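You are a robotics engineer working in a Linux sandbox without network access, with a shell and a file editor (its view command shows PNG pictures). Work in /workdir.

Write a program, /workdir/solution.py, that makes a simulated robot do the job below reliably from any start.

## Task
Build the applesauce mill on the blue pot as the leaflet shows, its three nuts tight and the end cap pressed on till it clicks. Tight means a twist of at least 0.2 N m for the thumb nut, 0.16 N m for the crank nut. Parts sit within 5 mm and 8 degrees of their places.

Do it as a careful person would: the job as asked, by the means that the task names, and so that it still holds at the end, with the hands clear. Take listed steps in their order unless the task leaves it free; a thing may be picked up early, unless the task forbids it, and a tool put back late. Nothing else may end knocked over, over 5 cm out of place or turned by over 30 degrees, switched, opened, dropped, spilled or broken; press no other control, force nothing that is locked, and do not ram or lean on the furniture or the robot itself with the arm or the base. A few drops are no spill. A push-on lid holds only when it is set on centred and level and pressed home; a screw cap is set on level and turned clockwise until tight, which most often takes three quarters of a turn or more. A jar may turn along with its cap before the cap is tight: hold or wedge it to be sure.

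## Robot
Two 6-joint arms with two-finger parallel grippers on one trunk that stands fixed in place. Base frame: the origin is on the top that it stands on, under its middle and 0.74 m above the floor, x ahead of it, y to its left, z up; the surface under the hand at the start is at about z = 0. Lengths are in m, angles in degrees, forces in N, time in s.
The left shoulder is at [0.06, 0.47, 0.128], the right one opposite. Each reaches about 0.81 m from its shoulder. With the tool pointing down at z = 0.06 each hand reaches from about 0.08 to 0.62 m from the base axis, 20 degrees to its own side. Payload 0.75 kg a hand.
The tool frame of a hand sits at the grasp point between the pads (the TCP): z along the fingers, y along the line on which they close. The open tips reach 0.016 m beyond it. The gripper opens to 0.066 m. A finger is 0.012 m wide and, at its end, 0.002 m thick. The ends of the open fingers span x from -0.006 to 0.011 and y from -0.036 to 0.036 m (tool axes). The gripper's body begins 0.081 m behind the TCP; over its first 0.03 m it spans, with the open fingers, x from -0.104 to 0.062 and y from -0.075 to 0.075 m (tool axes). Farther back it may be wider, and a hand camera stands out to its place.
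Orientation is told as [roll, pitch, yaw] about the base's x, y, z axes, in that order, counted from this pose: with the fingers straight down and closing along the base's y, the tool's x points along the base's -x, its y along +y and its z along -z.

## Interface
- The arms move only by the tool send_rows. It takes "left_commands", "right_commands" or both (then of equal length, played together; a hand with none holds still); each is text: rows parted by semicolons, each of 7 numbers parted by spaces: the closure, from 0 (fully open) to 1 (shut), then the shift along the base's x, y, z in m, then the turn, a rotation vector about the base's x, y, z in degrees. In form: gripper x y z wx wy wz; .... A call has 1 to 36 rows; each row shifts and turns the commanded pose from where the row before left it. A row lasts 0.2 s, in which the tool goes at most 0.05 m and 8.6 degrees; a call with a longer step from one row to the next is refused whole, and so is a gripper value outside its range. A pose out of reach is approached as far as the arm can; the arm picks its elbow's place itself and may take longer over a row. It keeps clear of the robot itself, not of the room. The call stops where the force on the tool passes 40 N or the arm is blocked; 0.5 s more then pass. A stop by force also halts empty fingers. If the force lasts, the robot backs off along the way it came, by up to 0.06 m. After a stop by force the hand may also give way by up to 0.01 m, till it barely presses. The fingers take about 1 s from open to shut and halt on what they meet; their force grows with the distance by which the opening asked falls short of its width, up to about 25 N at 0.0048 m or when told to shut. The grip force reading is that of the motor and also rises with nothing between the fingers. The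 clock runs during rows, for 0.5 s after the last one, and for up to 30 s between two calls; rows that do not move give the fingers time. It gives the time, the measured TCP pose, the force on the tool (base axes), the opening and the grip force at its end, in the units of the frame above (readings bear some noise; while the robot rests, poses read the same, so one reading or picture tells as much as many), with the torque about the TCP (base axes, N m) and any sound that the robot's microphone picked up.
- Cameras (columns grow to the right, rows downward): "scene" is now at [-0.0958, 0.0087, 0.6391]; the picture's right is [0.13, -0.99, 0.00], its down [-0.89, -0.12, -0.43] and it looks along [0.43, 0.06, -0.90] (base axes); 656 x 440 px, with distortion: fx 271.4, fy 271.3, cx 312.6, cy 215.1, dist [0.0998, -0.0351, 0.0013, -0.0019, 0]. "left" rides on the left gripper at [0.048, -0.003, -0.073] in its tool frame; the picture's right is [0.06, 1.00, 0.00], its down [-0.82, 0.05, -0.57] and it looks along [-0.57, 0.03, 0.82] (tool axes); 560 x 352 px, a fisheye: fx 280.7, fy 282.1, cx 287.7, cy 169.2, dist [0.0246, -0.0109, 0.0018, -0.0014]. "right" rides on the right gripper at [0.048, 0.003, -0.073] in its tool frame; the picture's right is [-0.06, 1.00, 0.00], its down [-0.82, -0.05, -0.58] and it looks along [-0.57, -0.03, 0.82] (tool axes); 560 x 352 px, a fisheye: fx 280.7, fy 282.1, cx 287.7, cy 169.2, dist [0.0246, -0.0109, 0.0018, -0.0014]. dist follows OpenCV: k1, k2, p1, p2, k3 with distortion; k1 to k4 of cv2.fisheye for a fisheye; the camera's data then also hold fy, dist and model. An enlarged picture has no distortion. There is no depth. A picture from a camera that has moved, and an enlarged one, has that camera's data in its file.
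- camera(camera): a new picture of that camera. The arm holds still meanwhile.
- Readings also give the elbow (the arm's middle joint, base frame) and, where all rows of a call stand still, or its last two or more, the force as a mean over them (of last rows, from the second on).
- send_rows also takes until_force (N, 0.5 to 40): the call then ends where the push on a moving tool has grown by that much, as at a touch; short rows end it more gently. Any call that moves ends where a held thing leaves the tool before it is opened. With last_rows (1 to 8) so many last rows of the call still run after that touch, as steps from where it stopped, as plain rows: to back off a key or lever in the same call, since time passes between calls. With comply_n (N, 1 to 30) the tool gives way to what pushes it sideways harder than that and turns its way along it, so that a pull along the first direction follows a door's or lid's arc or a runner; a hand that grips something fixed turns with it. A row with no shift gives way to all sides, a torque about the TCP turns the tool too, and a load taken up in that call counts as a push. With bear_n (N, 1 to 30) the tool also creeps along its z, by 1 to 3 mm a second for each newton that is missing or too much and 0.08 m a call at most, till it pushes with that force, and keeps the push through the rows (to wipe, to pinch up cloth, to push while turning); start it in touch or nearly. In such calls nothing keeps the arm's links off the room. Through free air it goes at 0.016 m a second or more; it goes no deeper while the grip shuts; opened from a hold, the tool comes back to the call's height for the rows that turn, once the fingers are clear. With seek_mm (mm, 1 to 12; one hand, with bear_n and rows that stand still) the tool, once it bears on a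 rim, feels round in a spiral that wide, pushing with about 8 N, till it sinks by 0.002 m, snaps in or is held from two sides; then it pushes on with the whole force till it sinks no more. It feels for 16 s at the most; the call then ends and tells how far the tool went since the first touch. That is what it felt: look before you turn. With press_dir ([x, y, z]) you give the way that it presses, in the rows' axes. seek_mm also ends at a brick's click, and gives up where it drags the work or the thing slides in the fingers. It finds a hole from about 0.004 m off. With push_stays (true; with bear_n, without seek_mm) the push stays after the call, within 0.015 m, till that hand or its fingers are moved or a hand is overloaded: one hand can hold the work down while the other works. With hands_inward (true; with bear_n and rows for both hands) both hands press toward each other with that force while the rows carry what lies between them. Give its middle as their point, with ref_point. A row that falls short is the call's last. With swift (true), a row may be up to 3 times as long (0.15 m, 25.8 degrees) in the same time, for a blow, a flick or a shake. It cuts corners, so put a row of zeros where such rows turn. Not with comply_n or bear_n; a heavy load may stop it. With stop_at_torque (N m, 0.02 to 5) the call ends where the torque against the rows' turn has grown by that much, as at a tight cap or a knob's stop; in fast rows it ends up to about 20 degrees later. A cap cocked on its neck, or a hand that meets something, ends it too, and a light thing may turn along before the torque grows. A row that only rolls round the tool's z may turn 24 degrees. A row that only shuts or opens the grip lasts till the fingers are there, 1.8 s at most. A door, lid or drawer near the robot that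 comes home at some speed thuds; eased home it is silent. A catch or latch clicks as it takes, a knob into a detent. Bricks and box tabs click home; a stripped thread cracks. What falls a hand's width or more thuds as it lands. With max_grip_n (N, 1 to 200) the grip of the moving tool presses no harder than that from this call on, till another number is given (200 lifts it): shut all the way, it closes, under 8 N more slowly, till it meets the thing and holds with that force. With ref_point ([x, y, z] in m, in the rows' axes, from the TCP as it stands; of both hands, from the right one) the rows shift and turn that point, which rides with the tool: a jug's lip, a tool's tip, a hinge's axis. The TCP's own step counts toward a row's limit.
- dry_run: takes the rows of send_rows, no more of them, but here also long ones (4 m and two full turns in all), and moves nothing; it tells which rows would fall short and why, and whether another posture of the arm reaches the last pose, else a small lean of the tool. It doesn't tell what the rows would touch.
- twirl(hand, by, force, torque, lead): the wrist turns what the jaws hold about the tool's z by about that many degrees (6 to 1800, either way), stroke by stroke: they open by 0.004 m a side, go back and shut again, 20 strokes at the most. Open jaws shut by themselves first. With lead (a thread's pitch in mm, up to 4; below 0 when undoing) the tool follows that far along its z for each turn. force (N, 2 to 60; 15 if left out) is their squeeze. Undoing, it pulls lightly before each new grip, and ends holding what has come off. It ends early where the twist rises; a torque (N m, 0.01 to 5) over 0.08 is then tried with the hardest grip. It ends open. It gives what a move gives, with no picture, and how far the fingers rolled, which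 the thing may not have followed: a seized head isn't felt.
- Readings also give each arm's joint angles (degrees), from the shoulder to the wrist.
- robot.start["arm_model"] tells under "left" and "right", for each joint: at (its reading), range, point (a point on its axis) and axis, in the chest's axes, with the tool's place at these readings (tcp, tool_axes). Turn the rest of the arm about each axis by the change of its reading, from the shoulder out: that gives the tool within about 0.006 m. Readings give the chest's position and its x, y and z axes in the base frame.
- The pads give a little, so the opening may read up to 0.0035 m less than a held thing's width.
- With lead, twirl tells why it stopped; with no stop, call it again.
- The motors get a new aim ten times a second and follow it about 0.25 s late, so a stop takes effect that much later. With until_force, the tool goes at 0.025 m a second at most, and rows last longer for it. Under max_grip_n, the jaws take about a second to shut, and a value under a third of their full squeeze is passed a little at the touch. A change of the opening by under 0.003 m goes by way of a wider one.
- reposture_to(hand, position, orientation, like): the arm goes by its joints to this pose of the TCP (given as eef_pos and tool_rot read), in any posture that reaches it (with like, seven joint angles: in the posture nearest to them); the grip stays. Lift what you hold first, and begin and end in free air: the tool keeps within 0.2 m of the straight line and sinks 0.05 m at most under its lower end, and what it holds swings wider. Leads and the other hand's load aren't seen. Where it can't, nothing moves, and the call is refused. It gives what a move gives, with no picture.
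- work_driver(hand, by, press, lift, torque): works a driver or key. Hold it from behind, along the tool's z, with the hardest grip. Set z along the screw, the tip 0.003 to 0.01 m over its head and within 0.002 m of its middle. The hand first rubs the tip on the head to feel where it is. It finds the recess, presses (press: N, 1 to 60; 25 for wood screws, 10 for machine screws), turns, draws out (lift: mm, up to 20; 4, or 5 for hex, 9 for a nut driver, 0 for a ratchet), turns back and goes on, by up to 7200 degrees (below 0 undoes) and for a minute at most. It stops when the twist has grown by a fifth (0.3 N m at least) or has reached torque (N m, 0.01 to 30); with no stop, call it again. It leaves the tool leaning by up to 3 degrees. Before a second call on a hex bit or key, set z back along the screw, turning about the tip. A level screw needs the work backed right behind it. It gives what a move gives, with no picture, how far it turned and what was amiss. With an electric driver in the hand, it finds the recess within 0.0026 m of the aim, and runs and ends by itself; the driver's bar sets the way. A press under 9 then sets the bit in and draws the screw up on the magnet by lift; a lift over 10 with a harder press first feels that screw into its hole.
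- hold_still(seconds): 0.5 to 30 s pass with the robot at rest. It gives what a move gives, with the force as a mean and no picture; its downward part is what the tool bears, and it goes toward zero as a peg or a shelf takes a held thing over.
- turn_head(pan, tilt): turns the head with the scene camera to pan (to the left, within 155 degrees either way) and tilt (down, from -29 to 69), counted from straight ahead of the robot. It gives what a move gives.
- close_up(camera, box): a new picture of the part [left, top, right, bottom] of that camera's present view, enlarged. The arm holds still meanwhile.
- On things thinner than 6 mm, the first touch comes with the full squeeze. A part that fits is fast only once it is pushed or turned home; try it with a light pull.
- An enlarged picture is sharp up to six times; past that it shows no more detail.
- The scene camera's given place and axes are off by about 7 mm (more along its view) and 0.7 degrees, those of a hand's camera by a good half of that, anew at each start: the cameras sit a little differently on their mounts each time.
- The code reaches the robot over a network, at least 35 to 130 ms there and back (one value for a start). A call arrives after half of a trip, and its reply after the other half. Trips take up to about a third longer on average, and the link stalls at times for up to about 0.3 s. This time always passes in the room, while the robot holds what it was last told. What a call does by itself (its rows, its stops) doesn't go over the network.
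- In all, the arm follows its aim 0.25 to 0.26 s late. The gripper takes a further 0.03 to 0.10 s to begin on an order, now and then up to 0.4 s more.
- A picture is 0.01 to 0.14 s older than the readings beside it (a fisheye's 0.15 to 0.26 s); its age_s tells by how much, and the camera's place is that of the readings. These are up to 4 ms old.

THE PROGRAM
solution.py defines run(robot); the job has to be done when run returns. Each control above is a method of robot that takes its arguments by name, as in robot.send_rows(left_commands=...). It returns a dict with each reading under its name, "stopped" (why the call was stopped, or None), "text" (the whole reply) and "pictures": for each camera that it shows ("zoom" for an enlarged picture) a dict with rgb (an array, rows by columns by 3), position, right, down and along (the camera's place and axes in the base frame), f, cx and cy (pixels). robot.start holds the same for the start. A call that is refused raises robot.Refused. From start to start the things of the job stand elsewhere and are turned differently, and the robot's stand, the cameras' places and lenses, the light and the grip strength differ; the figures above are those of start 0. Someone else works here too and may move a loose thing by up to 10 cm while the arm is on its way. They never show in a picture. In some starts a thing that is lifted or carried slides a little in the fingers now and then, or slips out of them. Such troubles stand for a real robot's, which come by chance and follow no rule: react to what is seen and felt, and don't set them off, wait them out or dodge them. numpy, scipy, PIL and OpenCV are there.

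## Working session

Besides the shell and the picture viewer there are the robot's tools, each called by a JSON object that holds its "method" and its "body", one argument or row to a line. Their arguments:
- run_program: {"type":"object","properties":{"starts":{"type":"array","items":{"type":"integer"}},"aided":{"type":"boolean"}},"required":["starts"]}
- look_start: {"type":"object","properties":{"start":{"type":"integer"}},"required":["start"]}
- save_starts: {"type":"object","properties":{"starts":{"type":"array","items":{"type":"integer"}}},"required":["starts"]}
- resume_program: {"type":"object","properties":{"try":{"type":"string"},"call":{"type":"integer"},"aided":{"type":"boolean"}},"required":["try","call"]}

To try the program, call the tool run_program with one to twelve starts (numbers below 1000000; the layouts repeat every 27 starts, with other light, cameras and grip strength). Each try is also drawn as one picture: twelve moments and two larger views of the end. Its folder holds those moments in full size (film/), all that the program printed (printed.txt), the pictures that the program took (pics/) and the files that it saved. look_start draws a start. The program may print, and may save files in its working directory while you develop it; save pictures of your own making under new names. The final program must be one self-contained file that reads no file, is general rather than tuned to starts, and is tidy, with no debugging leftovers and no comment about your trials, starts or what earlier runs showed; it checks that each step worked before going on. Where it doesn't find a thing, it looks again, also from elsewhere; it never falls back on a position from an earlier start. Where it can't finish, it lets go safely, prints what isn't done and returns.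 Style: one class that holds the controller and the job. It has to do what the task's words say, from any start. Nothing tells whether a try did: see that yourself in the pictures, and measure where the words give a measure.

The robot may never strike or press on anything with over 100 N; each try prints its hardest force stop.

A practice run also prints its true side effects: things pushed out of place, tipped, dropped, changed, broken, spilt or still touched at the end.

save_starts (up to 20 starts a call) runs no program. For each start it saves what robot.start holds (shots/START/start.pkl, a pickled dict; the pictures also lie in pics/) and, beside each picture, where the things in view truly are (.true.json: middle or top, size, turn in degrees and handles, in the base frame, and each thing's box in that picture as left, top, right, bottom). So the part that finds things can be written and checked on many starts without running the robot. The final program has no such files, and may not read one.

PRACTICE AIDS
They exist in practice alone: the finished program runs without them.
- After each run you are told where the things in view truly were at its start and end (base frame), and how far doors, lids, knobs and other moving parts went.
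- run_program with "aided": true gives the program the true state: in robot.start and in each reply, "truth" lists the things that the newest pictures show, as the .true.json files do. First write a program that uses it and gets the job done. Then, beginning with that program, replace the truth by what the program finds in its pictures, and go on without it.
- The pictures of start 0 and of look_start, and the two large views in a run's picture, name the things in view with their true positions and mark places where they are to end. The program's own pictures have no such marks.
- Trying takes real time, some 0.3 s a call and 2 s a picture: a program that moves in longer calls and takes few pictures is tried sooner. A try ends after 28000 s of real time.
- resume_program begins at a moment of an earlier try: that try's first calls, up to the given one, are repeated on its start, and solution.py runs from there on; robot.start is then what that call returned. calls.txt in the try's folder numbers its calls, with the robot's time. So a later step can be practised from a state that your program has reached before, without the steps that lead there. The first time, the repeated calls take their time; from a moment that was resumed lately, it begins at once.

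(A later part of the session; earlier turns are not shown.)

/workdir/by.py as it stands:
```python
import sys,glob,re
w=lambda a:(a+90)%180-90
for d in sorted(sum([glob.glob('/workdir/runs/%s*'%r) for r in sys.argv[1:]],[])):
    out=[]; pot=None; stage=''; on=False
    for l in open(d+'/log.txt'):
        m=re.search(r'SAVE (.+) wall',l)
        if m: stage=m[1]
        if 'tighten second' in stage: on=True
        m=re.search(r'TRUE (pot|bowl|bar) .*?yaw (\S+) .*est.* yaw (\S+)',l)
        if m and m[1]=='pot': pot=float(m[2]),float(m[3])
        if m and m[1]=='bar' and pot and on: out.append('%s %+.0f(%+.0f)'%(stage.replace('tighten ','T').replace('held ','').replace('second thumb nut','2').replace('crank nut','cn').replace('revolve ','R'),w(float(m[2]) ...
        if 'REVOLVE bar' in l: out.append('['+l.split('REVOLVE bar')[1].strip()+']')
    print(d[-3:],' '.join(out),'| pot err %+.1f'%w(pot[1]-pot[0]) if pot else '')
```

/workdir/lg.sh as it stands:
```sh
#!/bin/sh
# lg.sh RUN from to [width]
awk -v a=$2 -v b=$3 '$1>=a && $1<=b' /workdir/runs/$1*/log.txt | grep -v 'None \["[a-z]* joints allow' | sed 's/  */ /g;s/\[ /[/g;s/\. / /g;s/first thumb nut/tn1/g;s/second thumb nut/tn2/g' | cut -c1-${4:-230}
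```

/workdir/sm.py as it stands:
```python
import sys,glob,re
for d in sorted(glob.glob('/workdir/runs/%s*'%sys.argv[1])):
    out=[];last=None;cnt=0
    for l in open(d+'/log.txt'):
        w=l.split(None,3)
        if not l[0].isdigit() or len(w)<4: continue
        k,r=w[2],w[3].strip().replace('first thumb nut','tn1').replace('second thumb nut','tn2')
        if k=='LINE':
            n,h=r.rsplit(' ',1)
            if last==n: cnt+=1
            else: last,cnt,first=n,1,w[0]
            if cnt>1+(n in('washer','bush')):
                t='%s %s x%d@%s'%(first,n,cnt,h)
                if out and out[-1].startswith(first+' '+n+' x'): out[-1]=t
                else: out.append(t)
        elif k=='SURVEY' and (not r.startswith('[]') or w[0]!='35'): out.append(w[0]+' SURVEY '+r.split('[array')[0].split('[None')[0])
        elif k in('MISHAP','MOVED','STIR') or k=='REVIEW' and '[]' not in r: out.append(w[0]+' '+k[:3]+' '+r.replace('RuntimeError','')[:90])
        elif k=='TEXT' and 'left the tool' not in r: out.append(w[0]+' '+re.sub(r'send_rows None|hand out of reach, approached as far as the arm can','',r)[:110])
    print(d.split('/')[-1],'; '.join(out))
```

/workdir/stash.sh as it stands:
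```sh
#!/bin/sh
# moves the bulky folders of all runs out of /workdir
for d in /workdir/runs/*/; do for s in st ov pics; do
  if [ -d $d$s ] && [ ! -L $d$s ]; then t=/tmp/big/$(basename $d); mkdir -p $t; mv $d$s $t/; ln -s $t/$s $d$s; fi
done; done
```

{"method": "run_program", "body": {
  "starts": [322,323,324,325,326,327,328,329,330,331,332,333],
  "aided": true
}}

```text
start 322: the program ran to its end; ended at 1160 s after 1039 calls; force stops 0; side effects: none; picture: runs/042_start322/film.png
truly, at the start (base frame, m): enamel pot middle [0.312, 0.062, 0.04], turned -173.0 degrees; pot collar middle [0.315, -0.142, 0.009], turned -89.0 degrees; mill bowl middle [0.475, 0.416, 0.051], turned -162.0 degrees; sieve disc middle [0.065, 0.157, 0.011], turned 66.0 degrees; spindle middle [0.442, -0.362, 0.06], turned -64.0 degrees; sweep paddle middle [0.259, -0.326, 0.02], turned -37.0 degrees; spring middle [0.36, -0.352, 0.012], turned 135.0 degrees; thrust washer middle [0.199, 0.443, 0.004], turned 89.0 degrees; bridge bar middle [0.477, -0.136, 0.005], turned -84.0 degrees; bearing bush middle [0.174, 0.332, 0.009], turned -96.0 degrees; crank middle [0.472, 0.096, 0.025], turned 91.0 degrees; wooden grip middle [0.542, -0.259, 0.016], turned 5.0 degrees; thumb nut middle [0.168, 0.256, 0.007], turned 153.0 degrees; thumb nut middle [0.309, 0.4, 0.007], turned -124.0 degrees; crank nut middle [0.629, -0.223, 0.008], turned -78.0 degrees; end cap middle [0.152, -0.105, 0.008], turned -85.0 degrees
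truly, at the end (base frame, m): enamel pot middle [0.312, 0.062, 0.04], turned -173.0 degrees; pot collar middle [0.312, 0.061, 0.083], turned -42.0 degrees; mill bowl middle [0.312, 0.061, 0.125], turned -148.0 degrees; sieve disc middle [0.313, 0.061, 0.089], turned 83.0 degrees; spindle middle [0.416, -0.312, 0.018], turned 116.0 degrees; sweep paddle middle [0.259, -0.326, 0.02], turned -37.0 degrees; spring middle [0.36, -0.352, 0.012], turned 135.0 degrees; thrust washer middle [0.199, 0.443, 0.004], turned 89.0 degrees; bridge bar middle [0.477, -0.136, 0.005], turned -84.0 degrees; bearing bush middle [0.174, 0.332, 0.009], turned -96.0 degrees; crank middle [0.472, 0.096, 0.025], turned 91.0 degrees; wooden grip middle [0.542, -0.259, 0.016], turned 5.0 degrees; thumb nut middle [0.168, 0.256, 0.007], turned 153.0 degrees; thumb nut middle [0.309, 0.4, 0.007], turned -124.0 degrees; crank nut middle [0.629, -0.223, 0.008], turned -78.0 degrees; end cap middle [0.152, -0.105, 0.008], turned -85.0 degrees
Not done: fit the spindle; fit the paddle; fit the spring; fit the washer; fit the bar; fit the first thumb nut; tighten the first thumb nut; fit the second thumb nut; tighten the second thumb nut; line the bar up with the pot's handles; fit the bush; fit the crank; fit the crank nut; tighten the crank nut; line the crank up with the bar; fit the grip; fit the cap; press the cap on; leave the crank in line with the bar.

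start 323: the program ran to its end; ended at 1647 s after 1139 calls; force stops 0; side effects: none; picture: runs/042_start323/film.png
truly, at the start (base frame, m): enamel pot middle [0.38, 0.069, 0.04], turned 20.0 degrees; pot collar middle [0.227, -0.148, 0.009], turned -91.0 degrees; mill bowl middle [0.434, 0.365, 0.051], turned -88.0 degrees; sieve disc middle [0.127, 0.254, 0.011], turned 82.0 degrees; spindle middle [0.391, -0.319, 0.06], turned -61.0 degrees; sweep paddle middle [0.256, -0.321, 0.02], turned -101.0 degrees; spring middle [0.495, -0.325, 0.012], turned 80.0 degrees; thrust washer middle [0.396, 0.214, 0.004], turned 138.0 degrees; bridge bar middle [0.446, -0.16, 0.005], turned -90.0 degrees; bearing bush middle [0.165, 0.111, 0.009], turned -89.0 degrees; crank middle [0.506, -0.123, 0.025], turned -88.0 degrees; wooden grip middle [0.498, -0.202, 0.016], turned 81.0 degrees; thumb nut middle [0.238, 0.38, 0.007], turned -92.0 degrees; thumb nut middle [0.289, 0.379, 0.007], turned 20.0 degrees; crank nut middle [0.511, -0.253, 0.008], turned -127.0 degrees; end cap middle [0.491, -0.43, 0.008], turned 113.0 degrees
truly, at the end (base frame, m): enamel pot middle [0.38, 0.069, 0.04], turned 20.0 degrees; pot collar middle [0.382, 0.068, 0.083], turned -7.0 degrees; mill bowl middle [0.382, 0.067, 0.125], turned 151.0 degrees; sieve disc middle [0.384, 0.066, 0.089], turned 42.0 degrees; spindle middle [0.382, 0.066, 0.139], turned -109.0 degrees; sweep paddle middle [0.383, 0.066, 0.102], turned 163.0 degrees; thrust washer middle [0.382, 0.066, 0.149], turned 98.0 degrees; bridge bar middle [0.382, 0.066, 0.158], turned 151.0 degrees; bearing bush middle [0.381, 0.067, 0.163], turned -114.0 degrees; crank middle [0.35, 0.076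, 0.195], turned 165.0 degrees; wooden grip middle [0.321, 0.083, 0.194], turned 92.0 degrees; thumb nut middle [0.46, 0.023, 0.17], turned 151.0 degrees; thumb nut middle [0.304, 0.111, 0.17], turned -117.0 degrees; crank nut middle [0.38, 0.067, 0.19], turned 137.0 degrees; end cap middle [0.32, 0.084, 0.218], turned 126.0 degrees; shipping label middle [0.333, 0.635, 0.075], turned -90.0 degrees
The mill is built.

start 324: the program ran to its end; ended at 1641 s after 1102 calls; force stops 0; side effects: none; picture: runs/042_start324/film.png
truly, at the start (base frame, m): enamel pot middle [0.288, 0.088, 0.04], turned -85.0 degrees; pot collar middle [0.254, -0.149, 0.009], turned -99.0 degrees; mill bowl middle [0.393, 0.345, 0.051], turned -90.0 degrees; sieve disc middle [0.119, 0.228, 0.011], turned -102.0 degrees; spindle middle [0.499, -0.271, 0.06], turned -70.0 degrees; sweep paddle middle [0.22, -0.306, 0.02], turned 174.0 degrees; spring middle [0.376, -0.388, 0.012], turned -32.0 degrees; thrust washer middle [0.446, 0.136, 0.004], turned 20.0 degrees; bridge bar middle [0.404, -0.179, 0.005], turned -94.0 degrees; bearing bush middle [0.259, 0.26, 0.009], turned -37.0 degrees; crank middle [0.551, -0.185, 0.025], turned -1.0 degrees; wooden grip middle [0.097, -0.111, 0.016], turned -53.0 degrees; thumb nut middle [0.272, 0.418, 0.007], turned 120.0 degrees; thumb nut middle [0.449, 0.072, 0.007], turned 147.0 degrees; crank nut middle [0.444, -0.431, 0.008], turned 45.0 degrees; end cap middle [0.339, -0.321, 0.008], turned 94.0 degrees
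truly, at the end (base frame, m): enamel pot middle [0.292, 0.09, 0.04], turned -85.0 degrees; pot collar middle [0.293, 0.089, 0.083], turned -142.0 degrees; mill bowl middle [0.295, 0.089, 0.125], turned -88.0 degrees; sieve disc middle [0.295, 0.087, 0.089], turned -23.0 degrees; spindle middle [0.294, 0.089, 0.139], turned 177.0 degrees; sweep paddle middle [0.295, 0.088, 0.102], turned 89.0 degrees; spring middle [0.295, 0.088, 0.134], turned -108.0 degrees; thrust washer middle [0.294, 0.089, 0.149], turned -167.0 degrees; bridge bar middle [0.294, 0.089, 0.158], turned -88.0 degrees; bearing bush middle [0.294, 0.09, 0.163], turned 171.0 degrees; crank middle [0.292, 0.122, 0.196], turned 93.0 degrees; wooden grip middle [0.29, 0.152, 0.194], turned -17.0 degrees; thumb nut middle [0.291, 0.179, 0.17], turned 124.0 degrees; thumb nut middle [0.298, -0.001, 0.17], turned -163.0 degrees; crank nut middle [0.294, 0.091, 0.19], turned -148.0 degrees; end cap middle [0.29, 0.153, 0.218], turned 170.0 degrees
The mill is built.

start 325: the program ran to its end; ended at 1608 s after 1071 calls; force stops 0; side effects: none; picture: runs/042_start325/film.png
truly, at the start (base frame, m): enamel pot middle [0.291, 0.126, 0.04], turned -89.0 degrees; pot collar middle [0.272, -0.102, 0.009], turned -94.0 degrees; mill bowl middle [0.381, 0.364, 0.051], turned -90.0 degrees; sieve disc middle [0.227, 0.315, 0.011], turned -79.0 degrees; spindle middle [0.417, -0.282, 0.06], turned -100.0 degrees; sweep paddle middle [0.232, -0.271, 0.02], turned 121.0 degrees; spring middle [0.354, -0.226, 0.012], turned 2.0 degrees; thrust washer middle [0.101, 0.342, 0.004], turned -151.0 degrees; bridge bar middle [0.558, -0.174, 0.005], turned 0.0 degrees; bearing bush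 middle [0.191, 0.402, 0.009], turned 162.0 degrees; crank middle [0.465, -0.109, 0.025], turned 0.0 degrees; wooden grip middle [0.047, -0.192, 0.016], turned 3.0 degrees; thumb nut middle [0.09, 0.147, 0.007], turned -8.0 degrees; thumb nut middle [0.414, 0.162, 0.007], turned 143.0 degrees; crank nut middle [0.434, -0.373, 0.008], turned -68.0 degrees; end cap middle [0.108, -0.077, 0.008], turned -160.0 degrees
truly, at the end (base frame, m): enamel pot middle [0.291, 0.126, 0.04], turned -89.0 degrees; pot collar middle [0.293, 0.126, 0.083], turned -37.0 degrees; mill bowl middle [0.295, 0.126, 0.125], turned -91.0 degrees; sieve disc middle [0.295, 0.124, 0.089], turned -55.0 degrees; spindle middle [0.295, 0.126, 0.139], turned 170.0 degrees; sweep paddle middle [0.295, 0.125, 0.102], turned 77.0 degrees; spring middle [0.295, 0.125, 0.134], turned -43.0 degrees; thrust washer middle [0.295, 0.126, 0.149], turned 92.0 degrees; bridge bar middle [0.294, 0.126, 0.158], turned -91.0 degrees; bearing bush middle [0.295, 0.127, 0.163], turned 78.0 degrees; crank middle [0.296, 0.16, 0.195], turned 87.0 degrees; wooden grip middle [0.298, 0.19, 0.194], turned 26.0 degrees; thumb nut middle [0.296, 0.216, 0.17], turned 79.0 degrees; thumb nut middle [0.294, 0.036, 0.17], turned -98.0 degrees; crank nut middle [0.295, 0.129, 0.19], turned -174.0 degrees; end cap middle [0.298, 0.191, 0.218], turned -133.0 degrees
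The mill is built.

start 326: the program ran to its end; ended at 1482 s after 1007 calls; force stops 0; side effects: none; picture: runs/042_start326/film.png
truly, at the start (base frame, m): enamel pot middle [0.38, 0.096, 0.04], turned 178.0 degrees; pot collar middle [0.26, -0.112, 0.009], turned -92.0 degrees; mill bowl middle [0.366, 0.452, 0.051], turned -94.0 degrees; sieve disc middle [0.153, 0.111, 0.011], turned -131.0 degrees; spindle middle [0.442, -0.285, 0.06], turned -106.0 degrees; sweep paddle middle [0.151, -0.282, 0.02], turned 129.0 degrees; spring middle [0.616, -0.292, 0.012], turned -98.0 degrees; thrust washer middle [0.15, 0.261, 0.004], turned -175.0 degrees; bridge bar middle [0.403, -0.116, 0.005], turned -89.0 degrees; bearing bush middle [0.233, 0.439, 0.009], turned 28.0 degrees; crank middle [0.459, -0.072, 0.025], turned -92.0 degrees; wooden grip middle [0.464, -0.176, 0.016], turned 34.0 degrees; thumb nut middle [0.385, 0.302, 0.007], turned -40.0 degrees; thumb nut middle [0.217, 0.232, 0.007], turned -61.0 degrees; crank nut middle [0.62, -0.216, 0.008], turned -20.0 degrees; end cap middle [0.344, -0.307, 0.008], turned -106.0 degrees
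truly, at the end (base frame, m): enamel pot middle [0.38, 0.096, 0.04], turned 178.0 degrees; pot collar middle [0.382, 0.096, 0.083], turned -20.0 degrees; mill bowl middle [0.384, 0.095, 0.125], turned -178.0 degrees; sieve disc middle [0.386, 0.095, 0.089], turned -142.0 degrees; spindle middle [0.383, 0.095, 0.139], turned -94.0 degrees; sweep paddle middle [0.385, 0.095, 0.102], turned 177.0 degrees; thrust washer middle [0.383, 0.095, 0.149], turned -175.0 degrees; bridge bar middle [0.383, 0.095, 0.158], turned -178.0 degrees; bearing bush middle [0.382, 0.095, 0.163], turned -31.0 degrees; crank middle [0.35, 0.093, 0.195], turned -176.0 degrees; wooden grip middle [0.319, 0.091, 0.193], turned 79.0 degrees; thumb nut middle [0.474, 0.099, 0.17], turned -160.0 degrees; thumb nut middle [0.294, 0.092, 0.17], turned -87.0 degrees; crank nut middle [0.38, 0.095, 0.19], turned 39.0 degrees; end cap middle [0.318, 0.091, 0.217], turned -74.0 degrees; shipping label middle [0.333, 0.685, 0.075], turned -90.0 degrees
The mill is built.

start 327: the program ran to its end; ended at 1123 s after 839 calls; force stops 0; side effects: none; picture: runs/042_start327/film.png
truly, at the start (base frame, m): enamel pot middle [0.273, 0.091, 0.04], turned -4.0 degrees; pot collar middle [0.225, -0.13, 0.009], turned -105.0 degrees; mill bowl middle [0.393, 0.345, 0.051], turned -90.0 degrees; sieve disc middle [0.236, 0.275, 0.011], turned -84.0 degrees; spindle middle [0.425, -0.322, 0.06], turned -77.0 degrees; sweep paddle middle [0.116, -0.337, 0.02], turned 101.0 degrees; spring middle [0.423, -0.427, 0.012], turned -89.0 degrees; thrust washer middle [0.169, 0.375, 0.004], turned 0.0 degrees; bridge bar middle [0.377, -0.13, 0.005], turned -95.0 degrees; bearing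 bush middle [0.099, 0.137, 0.009], turned 104.0 degrees; crank middle [0.458, -0.115, 0.025], turned -87.0 degrees; wooden grip middle [0.212, -0.274, 0.016], turned 78.0 degrees; thumb nut middle [0.263, 0.421, 0.007], turned 151.0 degrees; thumb nut middle [0.232, 0.364, 0.007], turned 172.0 degrees; crank nut middle [0.496, -0.223, 0.008], turned -119.0 degrees; end cap middle [0.417, -0.386, 0.008], turned -46.0 degrees
truly, at the end (base frame, m): enamel pot middle [0.273, 0.09, 0.04], turned -4.0 degrees; pot collar middle [0.274, 0.089, 0.083], turned -83.0 degrees; mill bowl middle [0.274, 0.087, 0.125], turned -150.0 degrees; sieve disc middle [0.275, 0.089, 0.089], turned -114.0 degrees; spindle middle [0.278, 0.09, 0.139], turned -29.0 degrees; sweep paddle middle [0.276, 0.089, 0.102], turned 151.0 degrees; spring middle [0.278, 0.09, 0.134], turned -37.0 degrees; thrust washer middle [0.103, 0.379, 0.004], turned -4.0 degrees; bridge bar middle [0.377, -0.13, 0.005], turned -95.0 degrees; bearing bush middle [0.099, 0.137, 0.009], turned 104.0 degrees; crank middle [0.458, -0.115, 0.025], turned -87.0 degrees; wooden grip middle [0.212, -0.274, 0.016], turned 78.0 degrees; thumb nut middle [0.263, 0.421, 0.007], turned 151.0 degrees; thumb nut middle [0.232, 0.364, 0.007], turned 172.0 degrees; crank nut middle [0.496, -0.223, 0.008], turned -119.0 degrees; end cap middle [0.417, -0.386, 0.008], turned -46.0 degrees
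Not done: fit the washer; fit the bar; fit the first thumb nut; tighten the first thumb nut; fit the second thumb nut; tighten the second thumb nut; line the bar up with the pot's handles; fit the bush; fit the crank; fit the crank nut; tighten the crank nut; line the crank up with the bar; fit the grip; fit the cap; press the cap on; leave the crank in line with the bar.

start 328: the program ran to its end; ended at 1545 s after 1036 calls; force stops 0; side effects: none; picture: runs/042_start328/film.png
truly, at the start (base frame, m): enamel pot middle [0.294, 0.085, 0.04], turned -90.0 degrees; pot collar middle [0.275, -0.144, 0.009], turned -85.0 degrees; mill bowl middle [0.393, 0.345, 0.051], turned -90.0 degrees; sieve disc middle [0.229, 0.301, 0.011], turned 153.0 degrees; spindle middle [0.382, -0.337, 0.06], turned -66.0 degrees; sweep paddle middle [0.27, -0.323, 0.02], turned -8.0 degrees; spring middle [0.514, -0.321, 0.012], turned 120.0 degrees; thrust washer middle [0.25, 0.451, 0.004], turned -41.0 degrees; bridge bar middle [0.413, -0.168, 0.005], turned -90.0 degrees; bearing bush middle [0.026, 0.285, 0.009], turned 13.0 degrees; crank middle [0.421, -0.003, 0.025], turned 105.0 degrees; wooden grip middle [0.03, -0.128, 0.016], turned 145.0 degrees; thumb nut middle [0.122, 0.02, 0.007], turned 129.0 degrees; thumb nut middle [0.415, 0.198, 0.007], turned 109.0 degrees; crank nut middle [0.534, -0.196, 0.008], turned -43.0 degrees; end cap middle [0.127, -0.161, 0.008], turned -127.0 degrees
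truly, at the end (base frame, m): enamel pot middle [0.294, 0.085, 0.04], turned -90.0 degrees; pot collar middle [0.296, 0.084, 0.083], turned -131.0 degrees; mill bowl middle [0.297, 0.084, 0.125], turned -93.0 degrees; sieve disc middle [0.297, 0.082, 0.089], turned -166.0 degrees; spindle middle [0.296, 0.085, 0.139], turned 171.0 degrees; sweep paddle middle [0.297, 0.083, 0.102], turned -101.0 degrees; spring middle [0.297, 0.084, 0.134], turned 76.0 degrees; thrust washer middle [0.297, 0.085, 0.149], turned 101.0 degrees; bridge bar middle [0.296, 0.085, 0.158], turned 87.0 degrees; bearing bush middle [0.296, 0.086, 0.163], turned 9.0 degrees; crank middle [0.298, 0.118, 0.195], turned 86.0 degrees; wooden grip middle [0.3, 0.148, 0.194], turned -68.0 degrees; thumb nut middle [0.302, 0.174, 0.17], turned 159.0 degrees; thumb nut middle [0.292, -0.006, 0.17], turned 62.0 degrees; crank nut middle [0.296, 0.087, 0.19], turned 118.0 degrees; end cap middle [0.3, 0.15, 0.218], turned -85.0 degrees
The mill is built.

start 329: the program ran to its end; ended at 1602 s after 1046 calls; force stops 0; side effects: none; picture: runs/042_start329/film.png
truly, at the start (base frame, m): enamel pot middle [0.3, 0.083, 0.04], turned -81.0 degrees; pot collar middle [0.33, -0.142, 0.009], turned -88.0 degrees; mill bowl middle [0.445, 0.359, 0.051], turned -91.0 degrees; sieve disc middle [0.28, 0.481, 0.011], turned -119.0 degrees; spindle middle [0.498, -0.325, 0.06], turned -90.0 degrees; sweep paddle middle [0.089, -0.194, 0.02], turned -81.0 degrees; spring middle [0.208, -0.203, 0.012], turned 125.0 degrees; thrust washer middle [0.072, 0.261, 0.004], turned 158.0 degrees; bridge bar middle [0.478, -0.158, 0.005], turned -93.0 degrees; bearing bush middle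 [0.144, 0.161, 0.009], turned 136.0 degrees; crank middle [0.459, 0.043, 0.025], turned -175.0 degrees; wooden grip middle [0.68, -0.174, 0.016], turned -70.0 degrees; thumb nut middle [0.123, 0.293, 0.007], turned -131.0 degrees; thumb nut middle [0.258, 0.27, 0.007], turned 119.0 degrees; crank nut middle [0.621, -0.24, 0.008], turned 23.0 degrees; end cap middle [0.353, -0.281, 0.008], turned 65.0 degrees
truly, at the end (base frame, m): enamel pot middle [0.301, 0.083, 0.04], turned -81.0 degrees; pot collar middle [0.302, 0.082, 0.083], turned -141.0 degrees; mill bowl middle [0.302, 0.082, 0.125], turned -79.0 degrees; sieve disc middle [0.302, 0.08, 0.089], turned -98.0 degrees; spindle middle [0.302, 0.081, 0.139], turned 98.0 degrees; sweep paddle middle [0.302, 0.08, 0.102], turned 95.0 degrees; spring middle [0.303, 0.081, 0.134], turned -95.0 degrees; thrust washer middle [0.303, 0.082, 0.149], turned -3.0 degrees; bridge bar middle [0.302, 0.081, 0.158], turned -78.0 degrees; bearing bush middle [0.303, 0.082, 0.163], turned 77.0 degrees; crank middle [0.298, 0.113, 0.196], turned 98.0 degrees; wooden grip middle [0.295, 0.143, 0.195], turned 174.0 degrees; thumb nut middle [0.285, 0.17, 0.17], turned -45.0 degrees; thumb nut middle [0.319, -0.006, 0.17], turned 138.0 degrees; crank nut middle [0.303, 0.083, 0.19], turned 174.0 degrees; end cap middle [0.294, 0.144, 0.219], turned 150.0 degrees
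The mill is built.

start 330: the program ran to its end; ended at 1644 s after 1115 calls; force stops 0; side effects: none; picture: runs/042_start330/film.png
truly, at the start (base frame, m): enamel pot middle [0.424, 0.185, 0.04], turned 72.0 degrees; pot collar middle [0.316, -0.045, 0.009], turned -90.0 degrees; mill bowl middle [0.481, 0.536, 0.051], turned 9.0 degrees; sieve disc middle [0.201, 0.505, 0.011], turned 20.0 degrees; spindle middle [0.499, -0.228, 0.06], turned -92.0 degrees; sweep paddle middle [0.157, -0.103, 0.02], turned -30.0 degrees; spring middle [0.61, -0.249, 0.012], turned -63.0 degrees; thrust washer middle [0.281, 0.204, 0.004], turned -87.0 degrees; bridge bar middle [0.455, -0.073, 0.005], turned -89.0 degrees; bearing bush middle [0.507, 0.397, 0.009], turned 108.0 degrees; crank middle [0.547, -0.13, 0.025], turned 2.0 degrees; wooden grip middle [0.402, -0.265, 0.016], turned -150.0 degrees; thumb nut middle [0.31, 0.578, 0.007], turned -171.0 degrees; thumb nut middle [0.275, 0.373, 0.007], turned -116.0 degrees; crank nut middle [0.613, -0.193, 0.008], turned 58.0 degrees; end cap middle [0.509, -0.022, 0.008], turned -105.0 degrees
truly, at the end (base frame, m): enamel pot middle [0.423, 0.18, 0.04], turned 71.0 degrees; pot collar middle [0.422, 0.179, 0.083], turned -69.0 degrees; mill bowl middle [0.421, 0.177, 0.125], turned 71.0 degrees; sieve disc middle [0.42, 0.175, 0.089], turned 0.0 degrees; spindle middle [0.421, 0.177, 0.139], turned 151.0 degrees; sweep paddle middle [0.42, 0.176, 0.102], turned 63.0 degrees; spring middle [0.42, 0.176, 0.134], turned -18.0 degrees; thrust washer middle [0.421, 0.177, 0.149], turned 90.0 degrees; bridge bar middle [0.421, 0.177, 0.158], turned -108.0 degrees; bearing bush middle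 [0.421, 0.178, 0.163], turned -7.0 degrees; crank middle [0.433, 0.208, 0.196], turned 67.0 degrees; wooden grip middle [0.445, 0.235, 0.194], turned -111.0 degrees; thumb nut middle [0.45, 0.262, 0.17], turned 112.0 degrees; thumb nut middle [0.392, 0.092, 0.17], turned -138.0 degrees; crank nut middle [0.421, 0.179, 0.19], turned -177.0 degrees; end cap middle [0.445, 0.237, 0.218], turned -21.0 degrees
The mill is built.

start 331: the program ran to its end; ended at 1597 s after 1093 calls; force stops 0; side effects: none; picture: runs/042_start331/film.png
truly, at the start (base frame, m): enamel pot middle [0.305, 0.091, 0.04], turned -86.0 degrees; pot collar middle [0.235, -0.164, 0.009], turned -106.0 degrees; mill bowl middle [0.394, 0.354, 0.051], turned -89.0 degrees; sieve disc middle [0.06, 0.208, 0.011], turned -23.0 degrees; spindle middle [0.456, -0.316, 0.06], turned -85.0 degrees; sweep paddle middle [0.16, -0.341, 0.02], turned -8.0 degrees; spring middle [0.577, -0.264, 0.012], turned -167.0 degrees; thrust washer middle [0.183, 0.175, 0.004], turned 44.0 degrees; bridge bar middle [0.43, -0.145, 0.005], turned -86.0 degrees; bearing bush middle [0.23, 0.489, 0.009], turned -155.0 degrees; crank middle [0.352, -0.345, 0.025], turned -113.0 degrees; wooden grip middle [0.412, -0.403, 0.016], turned 173.0 degrees; thumb nut middle [0.186, 0.35, 0.007], turned 5.0 degrees; thumb nut middle [0.238, 0.364, 0.007], turned -100.0 degrees; crank nut middle [0.437, 0.041, 0.008], turned 51.0 degrees; end cap middle [0.606, -0.321, 0.008], turned -173.0 degrees
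truly, at the end (base frame, m): enamel pot middle [0.306, 0.092, 0.04], turned -86.0 degrees; pot collar middle [0.307, 0.092, 0.083], turned -165.0 degrees; mill bowl middle [0.308, 0.091, 0.125], turned -86.0 degrees; sieve disc middle [0.308, 0.089, 0.089], turned 72.0 degrees; spindle middle [0.307, 0.091, 0.139], turned -175.0 degrees; sweep paddle middle [0.308, 0.09, 0.102], turned -82.0 degrees; spring middle [0.307, 0.09, 0.134], turned -42.0 degrees; thrust washer middle [0.307, 0.091, 0.149], turned 34.0 degrees; bridge bar middle [0.307, 0.091, 0.158], turned -86.0 degrees; bearing bush middle [0.307, 0.092, 0.163], turned 87.0 degrees; crank middle [0.304, 0.124, 0.196], turned 94.0 degrees; wooden grip middle [0.301, 0.154, 0.194], turned 15.0 degrees; thumb nut middle [0.301, 0.18, 0.17], turned -6.0 degrees; thumb nut middle [0.314, 0.001, 0.17], turned -94.0 degrees; crank nut middle [0.306, 0.093, 0.19], turned 90.0 degrees; end cap middle [0.301, 0.155, 0.218], turned 160.0 degrees
The mill is built.

start 332: the program ran to its end; ended at 1555 s after 1081 calls; force stops 0; side effects: none; picture: runs/042_start332/film.png
truly, at the start (base frame, m): enamel pot middle [0.269, 0.067, 0.04], turned -96.0 degrees; pot collar middle [0.261, -0.166, 0.009], turned -90.0 degrees; mill bowl middle [0.389, 0.366, 0.051], turned -93.0 degrees; sieve disc middle [0.232, 0.269, 0.011], turned -89.0 degrees; spindle middle [0.435, -0.313, 0.06], turned -78.0 degrees; sweep paddle middle [0.223, -0.35, 0.02], turned 1.0 degrees; spring middle [0.36, -0.286, 0.012], turned -104.0 degrees; thrust washer middle [0.186, 0.402, 0.004], turned -138.0 degrees; bridge bar middle [0.446, -0.158, 0.005], turned -87.0 degrees; bearing bush middle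 [0.139, 0.325, 0.009], turned -178.0 degrees; crank middle [0.435, 0.029, 0.025], turned 77.0 degrees; wooden grip middle [0.639, -0.285, 0.016], turned -24.0 degrees; thumb nut middle [0.265, 0.449, 0.007], turned -100.0 degrees; thumb nut middle [0.271, 0.352, 0.007], turned -71.0 degrees; crank nut middle [0.516, -0.196, 0.008], turned -97.0 degrees; end cap middle [0.379, -0.21, 0.008], turned -15.0 degrees
truly, at the end (base frame, m): enamel pot middle [0.269, 0.067, 0.04], turned -97.0 degrees; pot collar middle [0.271, 0.067, 0.083], turned -97.0 degrees; mill bowl middle [0.272, 0.069, 0.125], turned -95.0 degrees; sieve disc middle [0.272, 0.067, 0.089], turned -63.0 degrees; sweep paddle middle [0.272, 0.067, 0.102], turned -109.0 degrees; spring middle [0.273, 0.068, 0.134], turned -71.0 degrees; thrust washer middle [0.272, 0.068, 0.149], turned -131.0 degrees; bridge bar middle [0.272, 0.068, 0.158], turned 85.0 degrees; bearing bush middle [0.272, 0.068, 0.163], turned 164.0 degrees; crank middle [0.277, 0.1, 0.196], turned 81.0 degrees; wooden grip middle [0.282, 0.13, 0.195], turned 160.0 degrees; thumb nut middle [0.28, 0.158, 0.17], turned -127.0 degrees; thumb nut middle [0.265, -0.021, 0.17], turned -75.0 degrees; crank nut middle [0.272, 0.07, 0.19], turned 71.0 degrees; end cap middle [0.282, 0.131, 0.219], turned 66.0 degrees; shipping label middle [0.283, 0.635, 0.075], turned -90.0 degrees
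The mill is built.

start 333: the program ran to its end; ended at 1575 s after 1094 calls; force stops 0; side effects: none; picture: runs/042_start333/film.png
truly, at the start (base frame, m): enamel pot middle [0.283, 0.05, 0.04], turned 178.0 degrees; pot collar middle [0.247, -0.144, 0.009], turned 3.0 degrees; mill bowl middle [0.488, 0.428, 0.051], turned 100.0 degrees; sieve disc middle [0.397, 0.207, 0.011], turned 11.0 degrees; spindle middle [0.406, -0.309, 0.06], turned -90.0 degrees; sweep paddle middle [0.251, -0.314, 0.02], turned 14.0 degrees; spring middle [0.444, -0.016, 0.012], turned -40.0 degrees; thrust washer middle [0.304, 0.206, 0.004], turned -100.0 degrees; bridge bar middle [0.432, -0.149, 0.005], turned -91.0 degrees; bearing bush middle [0.19, 0.234, 0.009], turned 158.0 degrees; crank middle [0.537, -0.311, 0.025], turned -152.0 degrees; wooden grip middle [0.381, -0.133, 0.016], turned 167.0 degrees; thumb nut middle [0.333, 0.459, 0.007], turned 37.0 degrees; thumb nut middle [0.335, 0.394, 0.007], turned -101.0 degrees; crank nut middle [0.446, 0.034, 0.008], turned -7.0 degrees; end cap middle [0.494, 0.038, 0.008], turned 161.0 degrees
truly, at the end (base frame, m): enamel pot middle [0.282, 0.05, 0.04], turned 178.0 degrees; pot collar middle [0.283, 0.051, 0.083], turned -2.0 degrees; mill bowl middle [0.285, 0.052, 0.125], turned 2.0 degrees; sieve disc middle [0.287, 0.052, 0.089], turned -16.0 degrees; spindle middle [0.284, 0.052, 0.139], turned -1.0 degrees; sweep paddle middle [0.286, 0.052, 0.102], turned 179.0 degrees; spring middle [0.285, 0.051, 0.134], turned 32.0 degrees; thrust washer middle [0.284, 0.052, 0.149], turned -134.0 degrees; bridge bar middle [0.284, 0.052, 0.158], turned 2.0 degrees; bearing bush middle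 [0.284, 0.052, 0.163], turned 172.0 degrees; crank middle [0.251, 0.05, 0.195], turned -176.0 degrees; wooden grip middle [0.221, 0.048, 0.194], turned -110.0 degrees; thumb nut middle [0.195, 0.049, 0.17], turned -104.0 degrees; thumb nut middle [0.375, 0.054, 0.17], turned -176.0 degrees; crank nut middle [0.282, 0.052, 0.19], turned -5.0 degrees; end cap middle [0.22, 0.048, 0.218], turned 135.0 degrees
The mill is built.
```

```bash
cd /workdir; ./stash.sh; cp mill_037.py solution.py; cp mill.py mill_042.py; python3 sm.py 042; python3 by.py 042
```

```text
042_start322 142 MIS ('the right arm was stopped: stopped in row 7 (right hand): the held thing left the tool; ; 218 MIS ('the spindle is not where it was'); 378 MIS ('the holder is nowhere to be seen'); 539 MIS ('the holder is nowhere to be seen'); 717 MIS ('the holder is nowhere to be seen'); 1021 MIS ('the spindle is nowhere to be seen')
042_start323 165 MOV paddle [0.256, -0.321, 0.02] [0.3, -0.275, 0.02] 0; 167 MIS ('the paddle is not where it was'); 1086  ['heard: snap']
042_start324 50 collar x2@6; 87 bowl x2@18; 217 paddle x2@72.7; 380 MIS ('the left arm was stopped: stopped in row 7 (left hand): the held thing left the tool; th; 412 bar x2@21.9; 457 tn1 x2@11; 579 tn2 x2@11; 716 bush x3@10; 740 STI True; 783 crank x2@20.5; 841 crank nut x2@11.1; 1082  ['heard: snap']
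042_start325 67 SURVEY [] ; 239 paddle x3@72.5; 1065  ['heard: snap']
042_start326 1001  ['heard: snap']
042_start327 36 SURVEY ['spring 20mm 0deg'] ; 51 collar x2@6; 91 bowl x2@12.8; 170 spindle x2@16.3; 249 paddle x2@72.4; 349 MOV washer [0.169, 0.375, 0.004] [0.103, 0.379, 0.004] 0; 351 MIS ('the washer is not where it was'); 438 MIS ('the washer is nowhere to be seen'); 525 MIS ('the washer is nowhere to be seen'); 619 MIS ('the washer is nowhere to be seen'); 722 MIS ('the washer is nowhere to be seen'); 824 MIS ('the washer is nowhere to be seen')
042_start328 205 paddle x2@17.4; 1030  ['heard: snap']
042_start329 670 STI True; 1001  ['heard: snap']
042_start330 51 collar x2@5.6; 88 bowl x2@18; 174 spindle x2@17.1; 213 paddle x2@72.5; 320 washer x3@10; 385 bar x2@28.4; 426 tn1 x2@11.1; 544 tn2 x2@11.1; 760 MIS ('the crank has tipped in the fingers'); 750 crank x2@20; 855 crank nut x2@11; 1040 grip x2@40.7; 1109  ['heard: snap']
042_start331 370 MIS ('the left arm was stopped: stopped in row 16 (left hand): the held thing left the tool; t; 695  ["left : row 4 (row 4: the arm would meet the robot's body; short by 0.006 m and 0.0 degrees)"]; 1074  ['heard: snap']
042_start332 256 MOV spring [0.36, -0.286, 0.012] [0.407, -0.252, 0.012] 0; 258 MIS ('the spring is not where it was'); 732 STI False; 711 bush x3@10.1; 1074  ['heard: snap']
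042_start333 44 MIS ('the right arm was stopped: stopped in row 7 (right hand): the held thing left the tool; ; 75 collar x2@4.8; 113 bowl x2@18.0; 189 spindle x2@15.5; 247 paddle x2@73.5; 393 bar x2@21.8; 435 tn1 x2@11; 557 tn2 x2@11; 774 crank x2@21.5; 812 crank nut x2@11; 1051 cap x3@9; 1088  ['heard: snap']
322  | pot err -0.5
323 T2 +11(+12) [32 23] bush +3(+3) crank +3(+2) cn +3(+3) Rcrank -4(-3) grip -35(-35) cap -35(-35) press -35(-35) | pot err +0.4
324 T2 -75(-74) [19 94] bush -2(+0) crank -2(+1) cn -2(+0) Rcrank -3(-1) grip -3(-1) cap -3(-0) press -3(-0) | pot err -2.4
325 T2 -59(-58) [-147 -88] bush +0(+1) crank +0(+1) cn +0(+0) Rcrank -2(-2) grip -2(-1) cap -2(-1) press -2(-1) | pot err -0.3
326 T2 +32(+32) [30 1] bush +4(+2) crank +4(+2) cn +4(+2) Rcrank +4(+2) grip +4(+2) cap +4(+2) press +4(+2) | pot err +1.4
327  | pot err +4.6
328 T2 -62(-61) [-153 -90] bush -2(-0) crank -2(-1) cn -2(-1) Rcrank -3(-1) grip -3(-2) cap -3(-1) press -3(-1) | pot err -1.4
329 T2 -75(-74) [25 101] bush +2(+1) crank +2(+1) cn +2(+1) Rcrank +1(+1) grip +3(+2) cap +3(+2) press +3(+2) | pot err -0.1
330 T2 -22(-23) [49 72] bush +1(+1) crank +1(+1) cn +1(+0) Rcrank +1(+1) grip +1(+1) cap +1(+0) press +1(+0) | pot err -0.4
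331 T2 -64(-63) [31 96] bush +2(+2) crank +2(+1) cn +2(+2) Rcrank +0(+2) grip +0(+0) cap +0(+0) press +0(+0) | pot err -0.3
332 T2 -63(-53) [-151 -95] bush +3(+3) crank +3(+3) cn +3(+2) Rcrank +2(+2) grip +2(+2) cap +2(+2) press +2(+2) | pot err +0.2
333 T2 +28(+28) [-152 -178] bush +4(+3) crank +4(+3) cn +4(+3) Rcrank +4(+3) grip +4(+2) cap +4(+3) press +4(+3) | pot err +1.6
```

```bash
cd /workdir && ./lg.sh 042_start323 985 1140 190 | grep -vE "TRUE (collar|sieve|spring|washer|tn|bush|grip|cap|paddle|bowl)" | grep -vE " mv | off " | cut -c1-170 | head -130
```

```text
990 1429 PIC 990 right grip q0.67 s0.9 n595
990 1429 HELD grip [-1.43 0.01 -2.13 0.09 0.32 -0.14] 0.0257
992 1434 PIC 992 right grip q0.67 s0.2 n583
997 1442 PICK grip left tilt 15
1001 1457 PIC 1001 left grip q0.80 s2.3 n295
1003 1460 PIC 1003 left grip q0.67 s0.9 n630
1010 1467 PIC 1010 left grip q0.61 s1.3 n537
1010 1467 HELD grip [0.24 0.29 0.01 -0.39 0.21 0.21] 0.0258
1010 1467 SAVE held grip wall 2536
1012 1471 PIC 1012 left bar q0.74 s0.9 n68; bowl q0.86 s1.2 n129; paddle q0.65 s0.8 n16; crank q0.68 s1.5 n75; crank nut q0.59 s2.9 n35; tn1 q0.52 s0.4 n26; tn2 q0.93 s2.
1014 1473 PIC 1014 scene bar q0.88 s2.5 n95; bowl q0.88 s1.0 n407; paddle q0.85 s3.3 n47; crank q0.83 s3.5 n243; bush q0.89 s0.7 n67; crank nut q0.60 s0.5 n70; tn2 q0.99 
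1015 1473 PIC 1015 left bar q0.89 s2.3 n47; bowl q0.95 s3.0 n130; paddle q0.73 s1.8 n19; crank q0.89 s2.3 n173; bush q0.90 s3.2 n34; crank nut q0.70 s1.1 n67; grip q0.76 
1015 1473 LINE grip 41
1029 1488 PIC 1029 left bar q0.85 s0.8 n64; bowl q0.90 s2.4 n68; paddle q0.79 s2.0 n18; crank q0.79 s3.0 n189; bush q0.65 s2.1 n20; crank nut q0.64 s1.0 n41; tn2 q0.50 s2
1033 1493 PIC 1033 left bar q0.78 s0.9 n60; bowl q0.93 s3.0 n118; crank q0.72 s2.6 n219; crank nut q0.68 s1.2 n65; grip q0.81 s1.9 n272
1036 1500 PIC 1036 scene bar q0.87 s2.3 n357; bowl q0.82 s1.0 n700; paddle q0.81 s2.6 n62; crank q0.73 s1.2 n143; bush q0.89 s1.1 n66; crank nut q0.63 s0.5 n121; tn2 q0.6
1036 1500 TRUE pot [0.38, 0.069, 0.04] yaw 20.0 tilt 0 [0.0, 0.08] | est [380.6 74.1 -0.1] yaw -159.6 tilt 0.0
1036 1500 TRUE spindle [0.383, 0.067, 0.139] yaw -79.0 tilt 3 [0.084, 0.194] | est [385.9 73.6 83.4] yaw 17.9 tilt 0.7
1036 1500 TRUE bar [0.383, 0.067, 0.158] yaw 165.0 tilt 0 [0.153, 0.163] | est [385.1 73 153.4] yaw -15.0 tilt 0.0
1036 1500 TRUE crank [0.351, 0.055, 0.195] yaw -161.0 tilt 4 [0.167, 0.223] | est [385.1 73 172.4] yaw -160.8 tilt 3.4
1036 1500 TRUE crank nut [0.38, 0.065, 0.19] yaw 167.0 tilt 3 [0.182, 0.199] | est [385 72.9 182.5] yaw -27.9 tilt 0.7
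1036 1500 SAVE before cap wall 2593
1036 1500 PICK cap right tilt 0
1038 1508 PIC 1038 right cap q0.87 s0.9 n162
1040 1510 PIC 1040 right cap q0.85 s0.3 n373
1047 1518 PIC 1047 right cap q0.92 s1.4 n209
1047 1518 HELD cap [-2.68 0.12 -2.46 0.41 -0.72 -0.02] 0.0163
1049 1524 PIC 1049 right cap q0.97 s0.4 n193
1054 1532 PICK cap left tilt 0
1058 1547 PIC 1058 left cap q0.88 s1.4 n135
1060 1550 PIC 1060 left cap q0.89 s1.3 n337
1066 1556 PIC 1066 left cap q0.87 s1.7 n218
1066 1556 HELD cap [-1.28 0.14 -2.63 0.03 -0.62 0.08] 0.017
1066 1556 SAVE held cap wall 2661
1068 1560 PIC 1068 left bar q0.76 s1.3 n104; bowl q0.87 s2.6 n145; paddle q0.74 s2.0 n36; crank q0.68 s2.9 n51; grip q0.68 s3.1 n81; bush q0.99 s3.5 n17; crank nut q0.58 
1070 1563 REFIND crank [0 0 0.] 1.4s
1070 1563 PIC 1070 scene bar q0.86 s1.3 n113; bowl q0.84 s0.9 n468; paddle q0.57 s1.9 n48; crank* q0.74 s2.3 n147; grip q0.89 s3.5 n212; bush! q0.30 s1.9 n46; crank nut q
1071 1563 PIC 1071 left bar q0.78 s1.5 n90; bowl q0.89 s1.8 n89; paddle q0.75 s2.1 n54; crank q0.90 s2.9 n135; grip q0.74 s1.3 n160; bush q0.59 s4.7 n31; crank nut q0.59 
1071 1563 LINE cap 9
1086 1581 TEXT send_rows None ['heard: snap']
1090 1585 PIC 1090 left bar q0.85 s0.6 n182; bowl q0.82 s2.2 n203; paddle q0.81 s4.6 n45; crank q0.70 s2.9 n202; grip q0.67 s1.5 n216; bush q0.77 s0.6 n36; crank nut q0.5
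1090 1585 TRUE pot [0.38, 0.069, 0.04] yaw 20.0 tilt 0 [0.0, 0.08] | est [380.8 74.4 -0.2] yaw -159.6 tilt 0.0
1090 1585 TRUE spindle [0.383, 0.067, 0.139] yaw -77.0 tilt 3 [0.084, 0.194] | est [386.3 72.9 83.3] yaw 19.5 tilt 0.6
1090 1585 TRUE bar [0.383, 0.067, 0.158] yaw 165.0 tilt 0 [0.153, 0.163] | est [385.5 73.3 153.3] yaw -14.4 tilt 0.0
1090 1585 TRUE crank [0.351, 0.055, 0.195] yaw -160.0 tilt 4 [0.167, 0.223] | est [385.4 73.3 172.3] yaw -159.0 tilt 3.2
1090 1585 TRUE crank nut [0.38, 0.066, 0.19] yaw 169.0 tilt 3 [0.182, 0.199] | est [385.3 73.4 183.3] yaw -26.3 tilt 0.6
1090 1585 SAVE press wall 2725
1090 1585 DONE click
1090 1585 TRUE pot [0.38, 0.069, 0.04] yaw 20.0 tilt 0 [0.0, 0.08] | est [380.8 74.4 -0.2] yaw -159.6 tilt 0.0
1090 1585 TRUE spindle [0.383, 0.067, 0.139] yaw -77.0 tilt 3 [0.084, 0.194] | est [386.3 72.9 83.3] yaw 19.5 tilt 0.6
1090 1585 TRUE bar [0.383, 0.067, 0.158] yaw 165.0 tilt 0 [0.153, 0.163] | est [385.5 73.3 153.3] yaw -14.4 tilt 0.0
1090 1585 TRUE crank [0.351, 0.055, 0.195] yaw -160.0 tilt 4 [0.167, 0.223] | est [385.4 73.3 172.3] yaw -159.0 tilt 3.2
1090 1585 TRUE crank nut [0.38, 0.066, 0.19] yaw 169.0 tilt 3 [0.182, 0.199] | est [385.3 73.4 183.3] yaw -26.3 tilt 0.6
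1090 1585 SAVE revolve crank wall 2725
1090 1585 REVOLVE crank -159 166
1092 1589 PIC 1092 left bar q0.87 s1.4 n224; bowl q0.90 s2.8 n204; paddle q0.82 s2.4 n87; crank q0.77 s2.8 n160; bush q0.47 s1.7 n55; tn1 q0.83 s0.9 n23; crank nut q0.58 
1097 1594 PIC 1097 left bar q0.85 s0.5 n199; bowl q0.85 s1.3 n100; paddle q0.79 s2.3 n109; crank q0.88 s0.8 n93; bush q0.48 s3.3 n67; tn1 q0.63 s1.0 n51; crank nut* q0.58
1101 1600 roll 36 to -38 T 0.05 lead [0 0 0.6 -0 -0.5 0.3] 0.0252 rel 354 base -106 play 6 tilt 3
1105 1604 REFIND bar [0 -0 0.] 1.1s
1105 1604 PIC 1105 left bar! q0.16 s2.1 n207; bowl q0.78 s1.3 n378; paddle q0.76 s3.1 n85; grip q0.86 s2.1 n89; bush q0.65 s2.1 n52; crank nut q0.65 s1.4 n143; tn1! q0.07
1106 1606 roll -5 to -44 T -0.07 lead [0.1 0.9 0.4 -0.1 -0.5 -0.4] 0.0422 rel 354 base -106 play 6 tilt 3
1107 1606 REFIND bar [0 0 0.] 1.3s
1107 1606 PIC 1107 left bar! q0.18 s1.3 n244; bowl q0.83 s1.7 n240; paddle q0.74 s1.8 n94; crank q0.92 s4.9 n114; grip q0.69 s3.2 n74; bush q0.69 s3.1 n56; tn1! q0.07 s1.
1113 1613 REFIND bar [0 0 -9.] 1.2s
1113 1613 PIC 1113 left bar q0.80 s1.9 n413; bowl q0.71 s3.2 n163; paddle q0.76 s3.3 n106; crank q0.81 s3.9 n121; bush q0.55 s1.9 n72; tn1 q0.66 s1.2 n91; crank nut q0.58
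1118 1620 roll 5 to -39 T 0.05 lead [-0 -0 0.5 -0.1 -0.5 0.4] 0.0252 rel 354 base -106 play 5 tilt 2
1122 1624 PIC 1122 left bar q0.86 s1.0 n229; bowl q0.91 s2.3 n332; paddle q0.76 s2.7 n90; grip q0.85 s2.3 n84; bush q0.78 s1.5 n57; crank nut q0.60 s1.3 n144; tn1 q0.69 s
1124 1626 PIC 1124 left bar q0.85 s1.0 n241; bowl q0.93 s0.6 n233; paddle q0.80 s0.7 n89; crank q0.97 s1.0 n76; grip q0.72 s0.7 n48; bush q0.56 s1.2 n49; tn1 q0.65 s0.7 n
1128 1631 PIC 1128 left bar q0.91 s2.5 n346; bowl q0.77 s3.0 n162; paddle q0.78 s2.6 n91; crank q0.81 s2.0 n110; bush q0.59 s2.3 n71; tn1 q0.65 s1.1 n88; crank nut q0.57 
1133 1636 roll 5 to -39 T 0.02 lead [0 0.1 -0 0 0.2 0.4] 0.0253 rel 354 base -109 play 4 tilt 4
1137 1640 PIC 1137 left bar q0.87 s0.7 n231; bowl q0.92 s2.2 n338; paddle q0.83 s1.9 n84; grip q0.79 s1.2 n67; bush q0.57 s2.9 n42; crank nut q0.58 s2.2 n157; tn1 q0.70 s
```

```bash
cd /workdir && ./lg.sh 042_start327 345 440 150 | grep -vE " mv " | head -90
```

```text
346 454 PICK washer left tilt 0
348 460 PIC 348 left tn2 q0.47 s1.1 n27; washer q0.84 s1.3 n420
349 460 MOVED washer [0.169, 0.375, 0.004] [0.103, 0.379, 0.004] 0
350 463 PIC 350 left washer! q0.00 s0.0 n892
351 463 PIC 351 left washer! q0.01 s0.3 n265
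351 463 MISHAP RuntimeError('the washer is not where it was')
351 463 SAVE mishap 351 wall 696
359 476 PIC 359 scene 
360 476 PIC 360 scene 
361 476 PIC 361 scene 
362 476 PIC 362 scene 
363 476 PIC 363 scene 
364 476 PIC 364 scene 
364 476 REVIEW 6s []
365 476 PIC 365 scene 
366 476 PIC 366 scene paddle q0.75 s0.8 n156; spindle q0.62 s3.3 n94; pot q0.78 s1.3 n104; bowl q0.81 s1.7 n756
366 476 SAVE before washer wall 714
367 476 PIC 367 scene 
368 476 PIC 368 scene 
369 476 PIC 369 scene 
370 476 PIC 370 scene 
371 476 PIC 371 scene 
372 476 PIC 372 scene 
374 484 PIC 373 scene 
375 484 PIC 375 left 
376 484 PIC 376 left 
378 489 PIC 377 left 
379 489 PIC 379 left 
380 489 PIC 380 left 
384 500 PIC 381 left 
385 500 PIC 385 right 
386 500 PIC 386 right 
388 505 PIC 387 right 
389 505 PIC 389 right 
390 505 PIC 390 right 
394 518 PIC 391 right 
395 518 PIC 395 left 
396 518 PIC 396 left 
400 532 PIC 397 left 
401 532 PIC 401 right 
402 532 PIC 402 right 
403 532 PIC 403 right 
404 532 CLAIM washer [0.21 -0.41] False q0.18 c0.03
404 532 PIC 404 right washer! q0.18 s0.5 n429
409 551 PIC 409 left 
410 551 PIC 410 left 
412 559 PIC 411 left 
413 559 PIC 413 left 
414 559 PIC 414 left 
418 571 PIC 415 left 
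419 571 PIC 419 right 
420 571 PIC 420 right 
422 578 PIC 421 right 
423 578 PIC 423 right 
424 578 PIC 424 right 
425 578 PIC 425 right 
426 578 CLAIM washer [0.23 -0.41] False q0.15 c0.07
426 578 PIC 426 right washer! q0.15 s2.3 n399
427 578 CLAIM washer [0.25 -0.49] False q0.16 c0.17
427 578 PIC 427 right washer! q0.16 s0.8 n556
429 585 PIC 429 right 
430 585 PIC 430 right 
431 585 PIC 431 right 
432 585 CLAIM washer [0.22 -0.39] False q0.18 c0.03
432 585 PIC 432 right washer! q0.18 s0.1 n393
436 597 PIC 436 left 
437 597 PIC 437 left 
438 597 PIC 438 left 
438 597 MISHAP RuntimeError('the washer is nowhere to be seen')
438 597 SAVE mishap 438 wall 855
```

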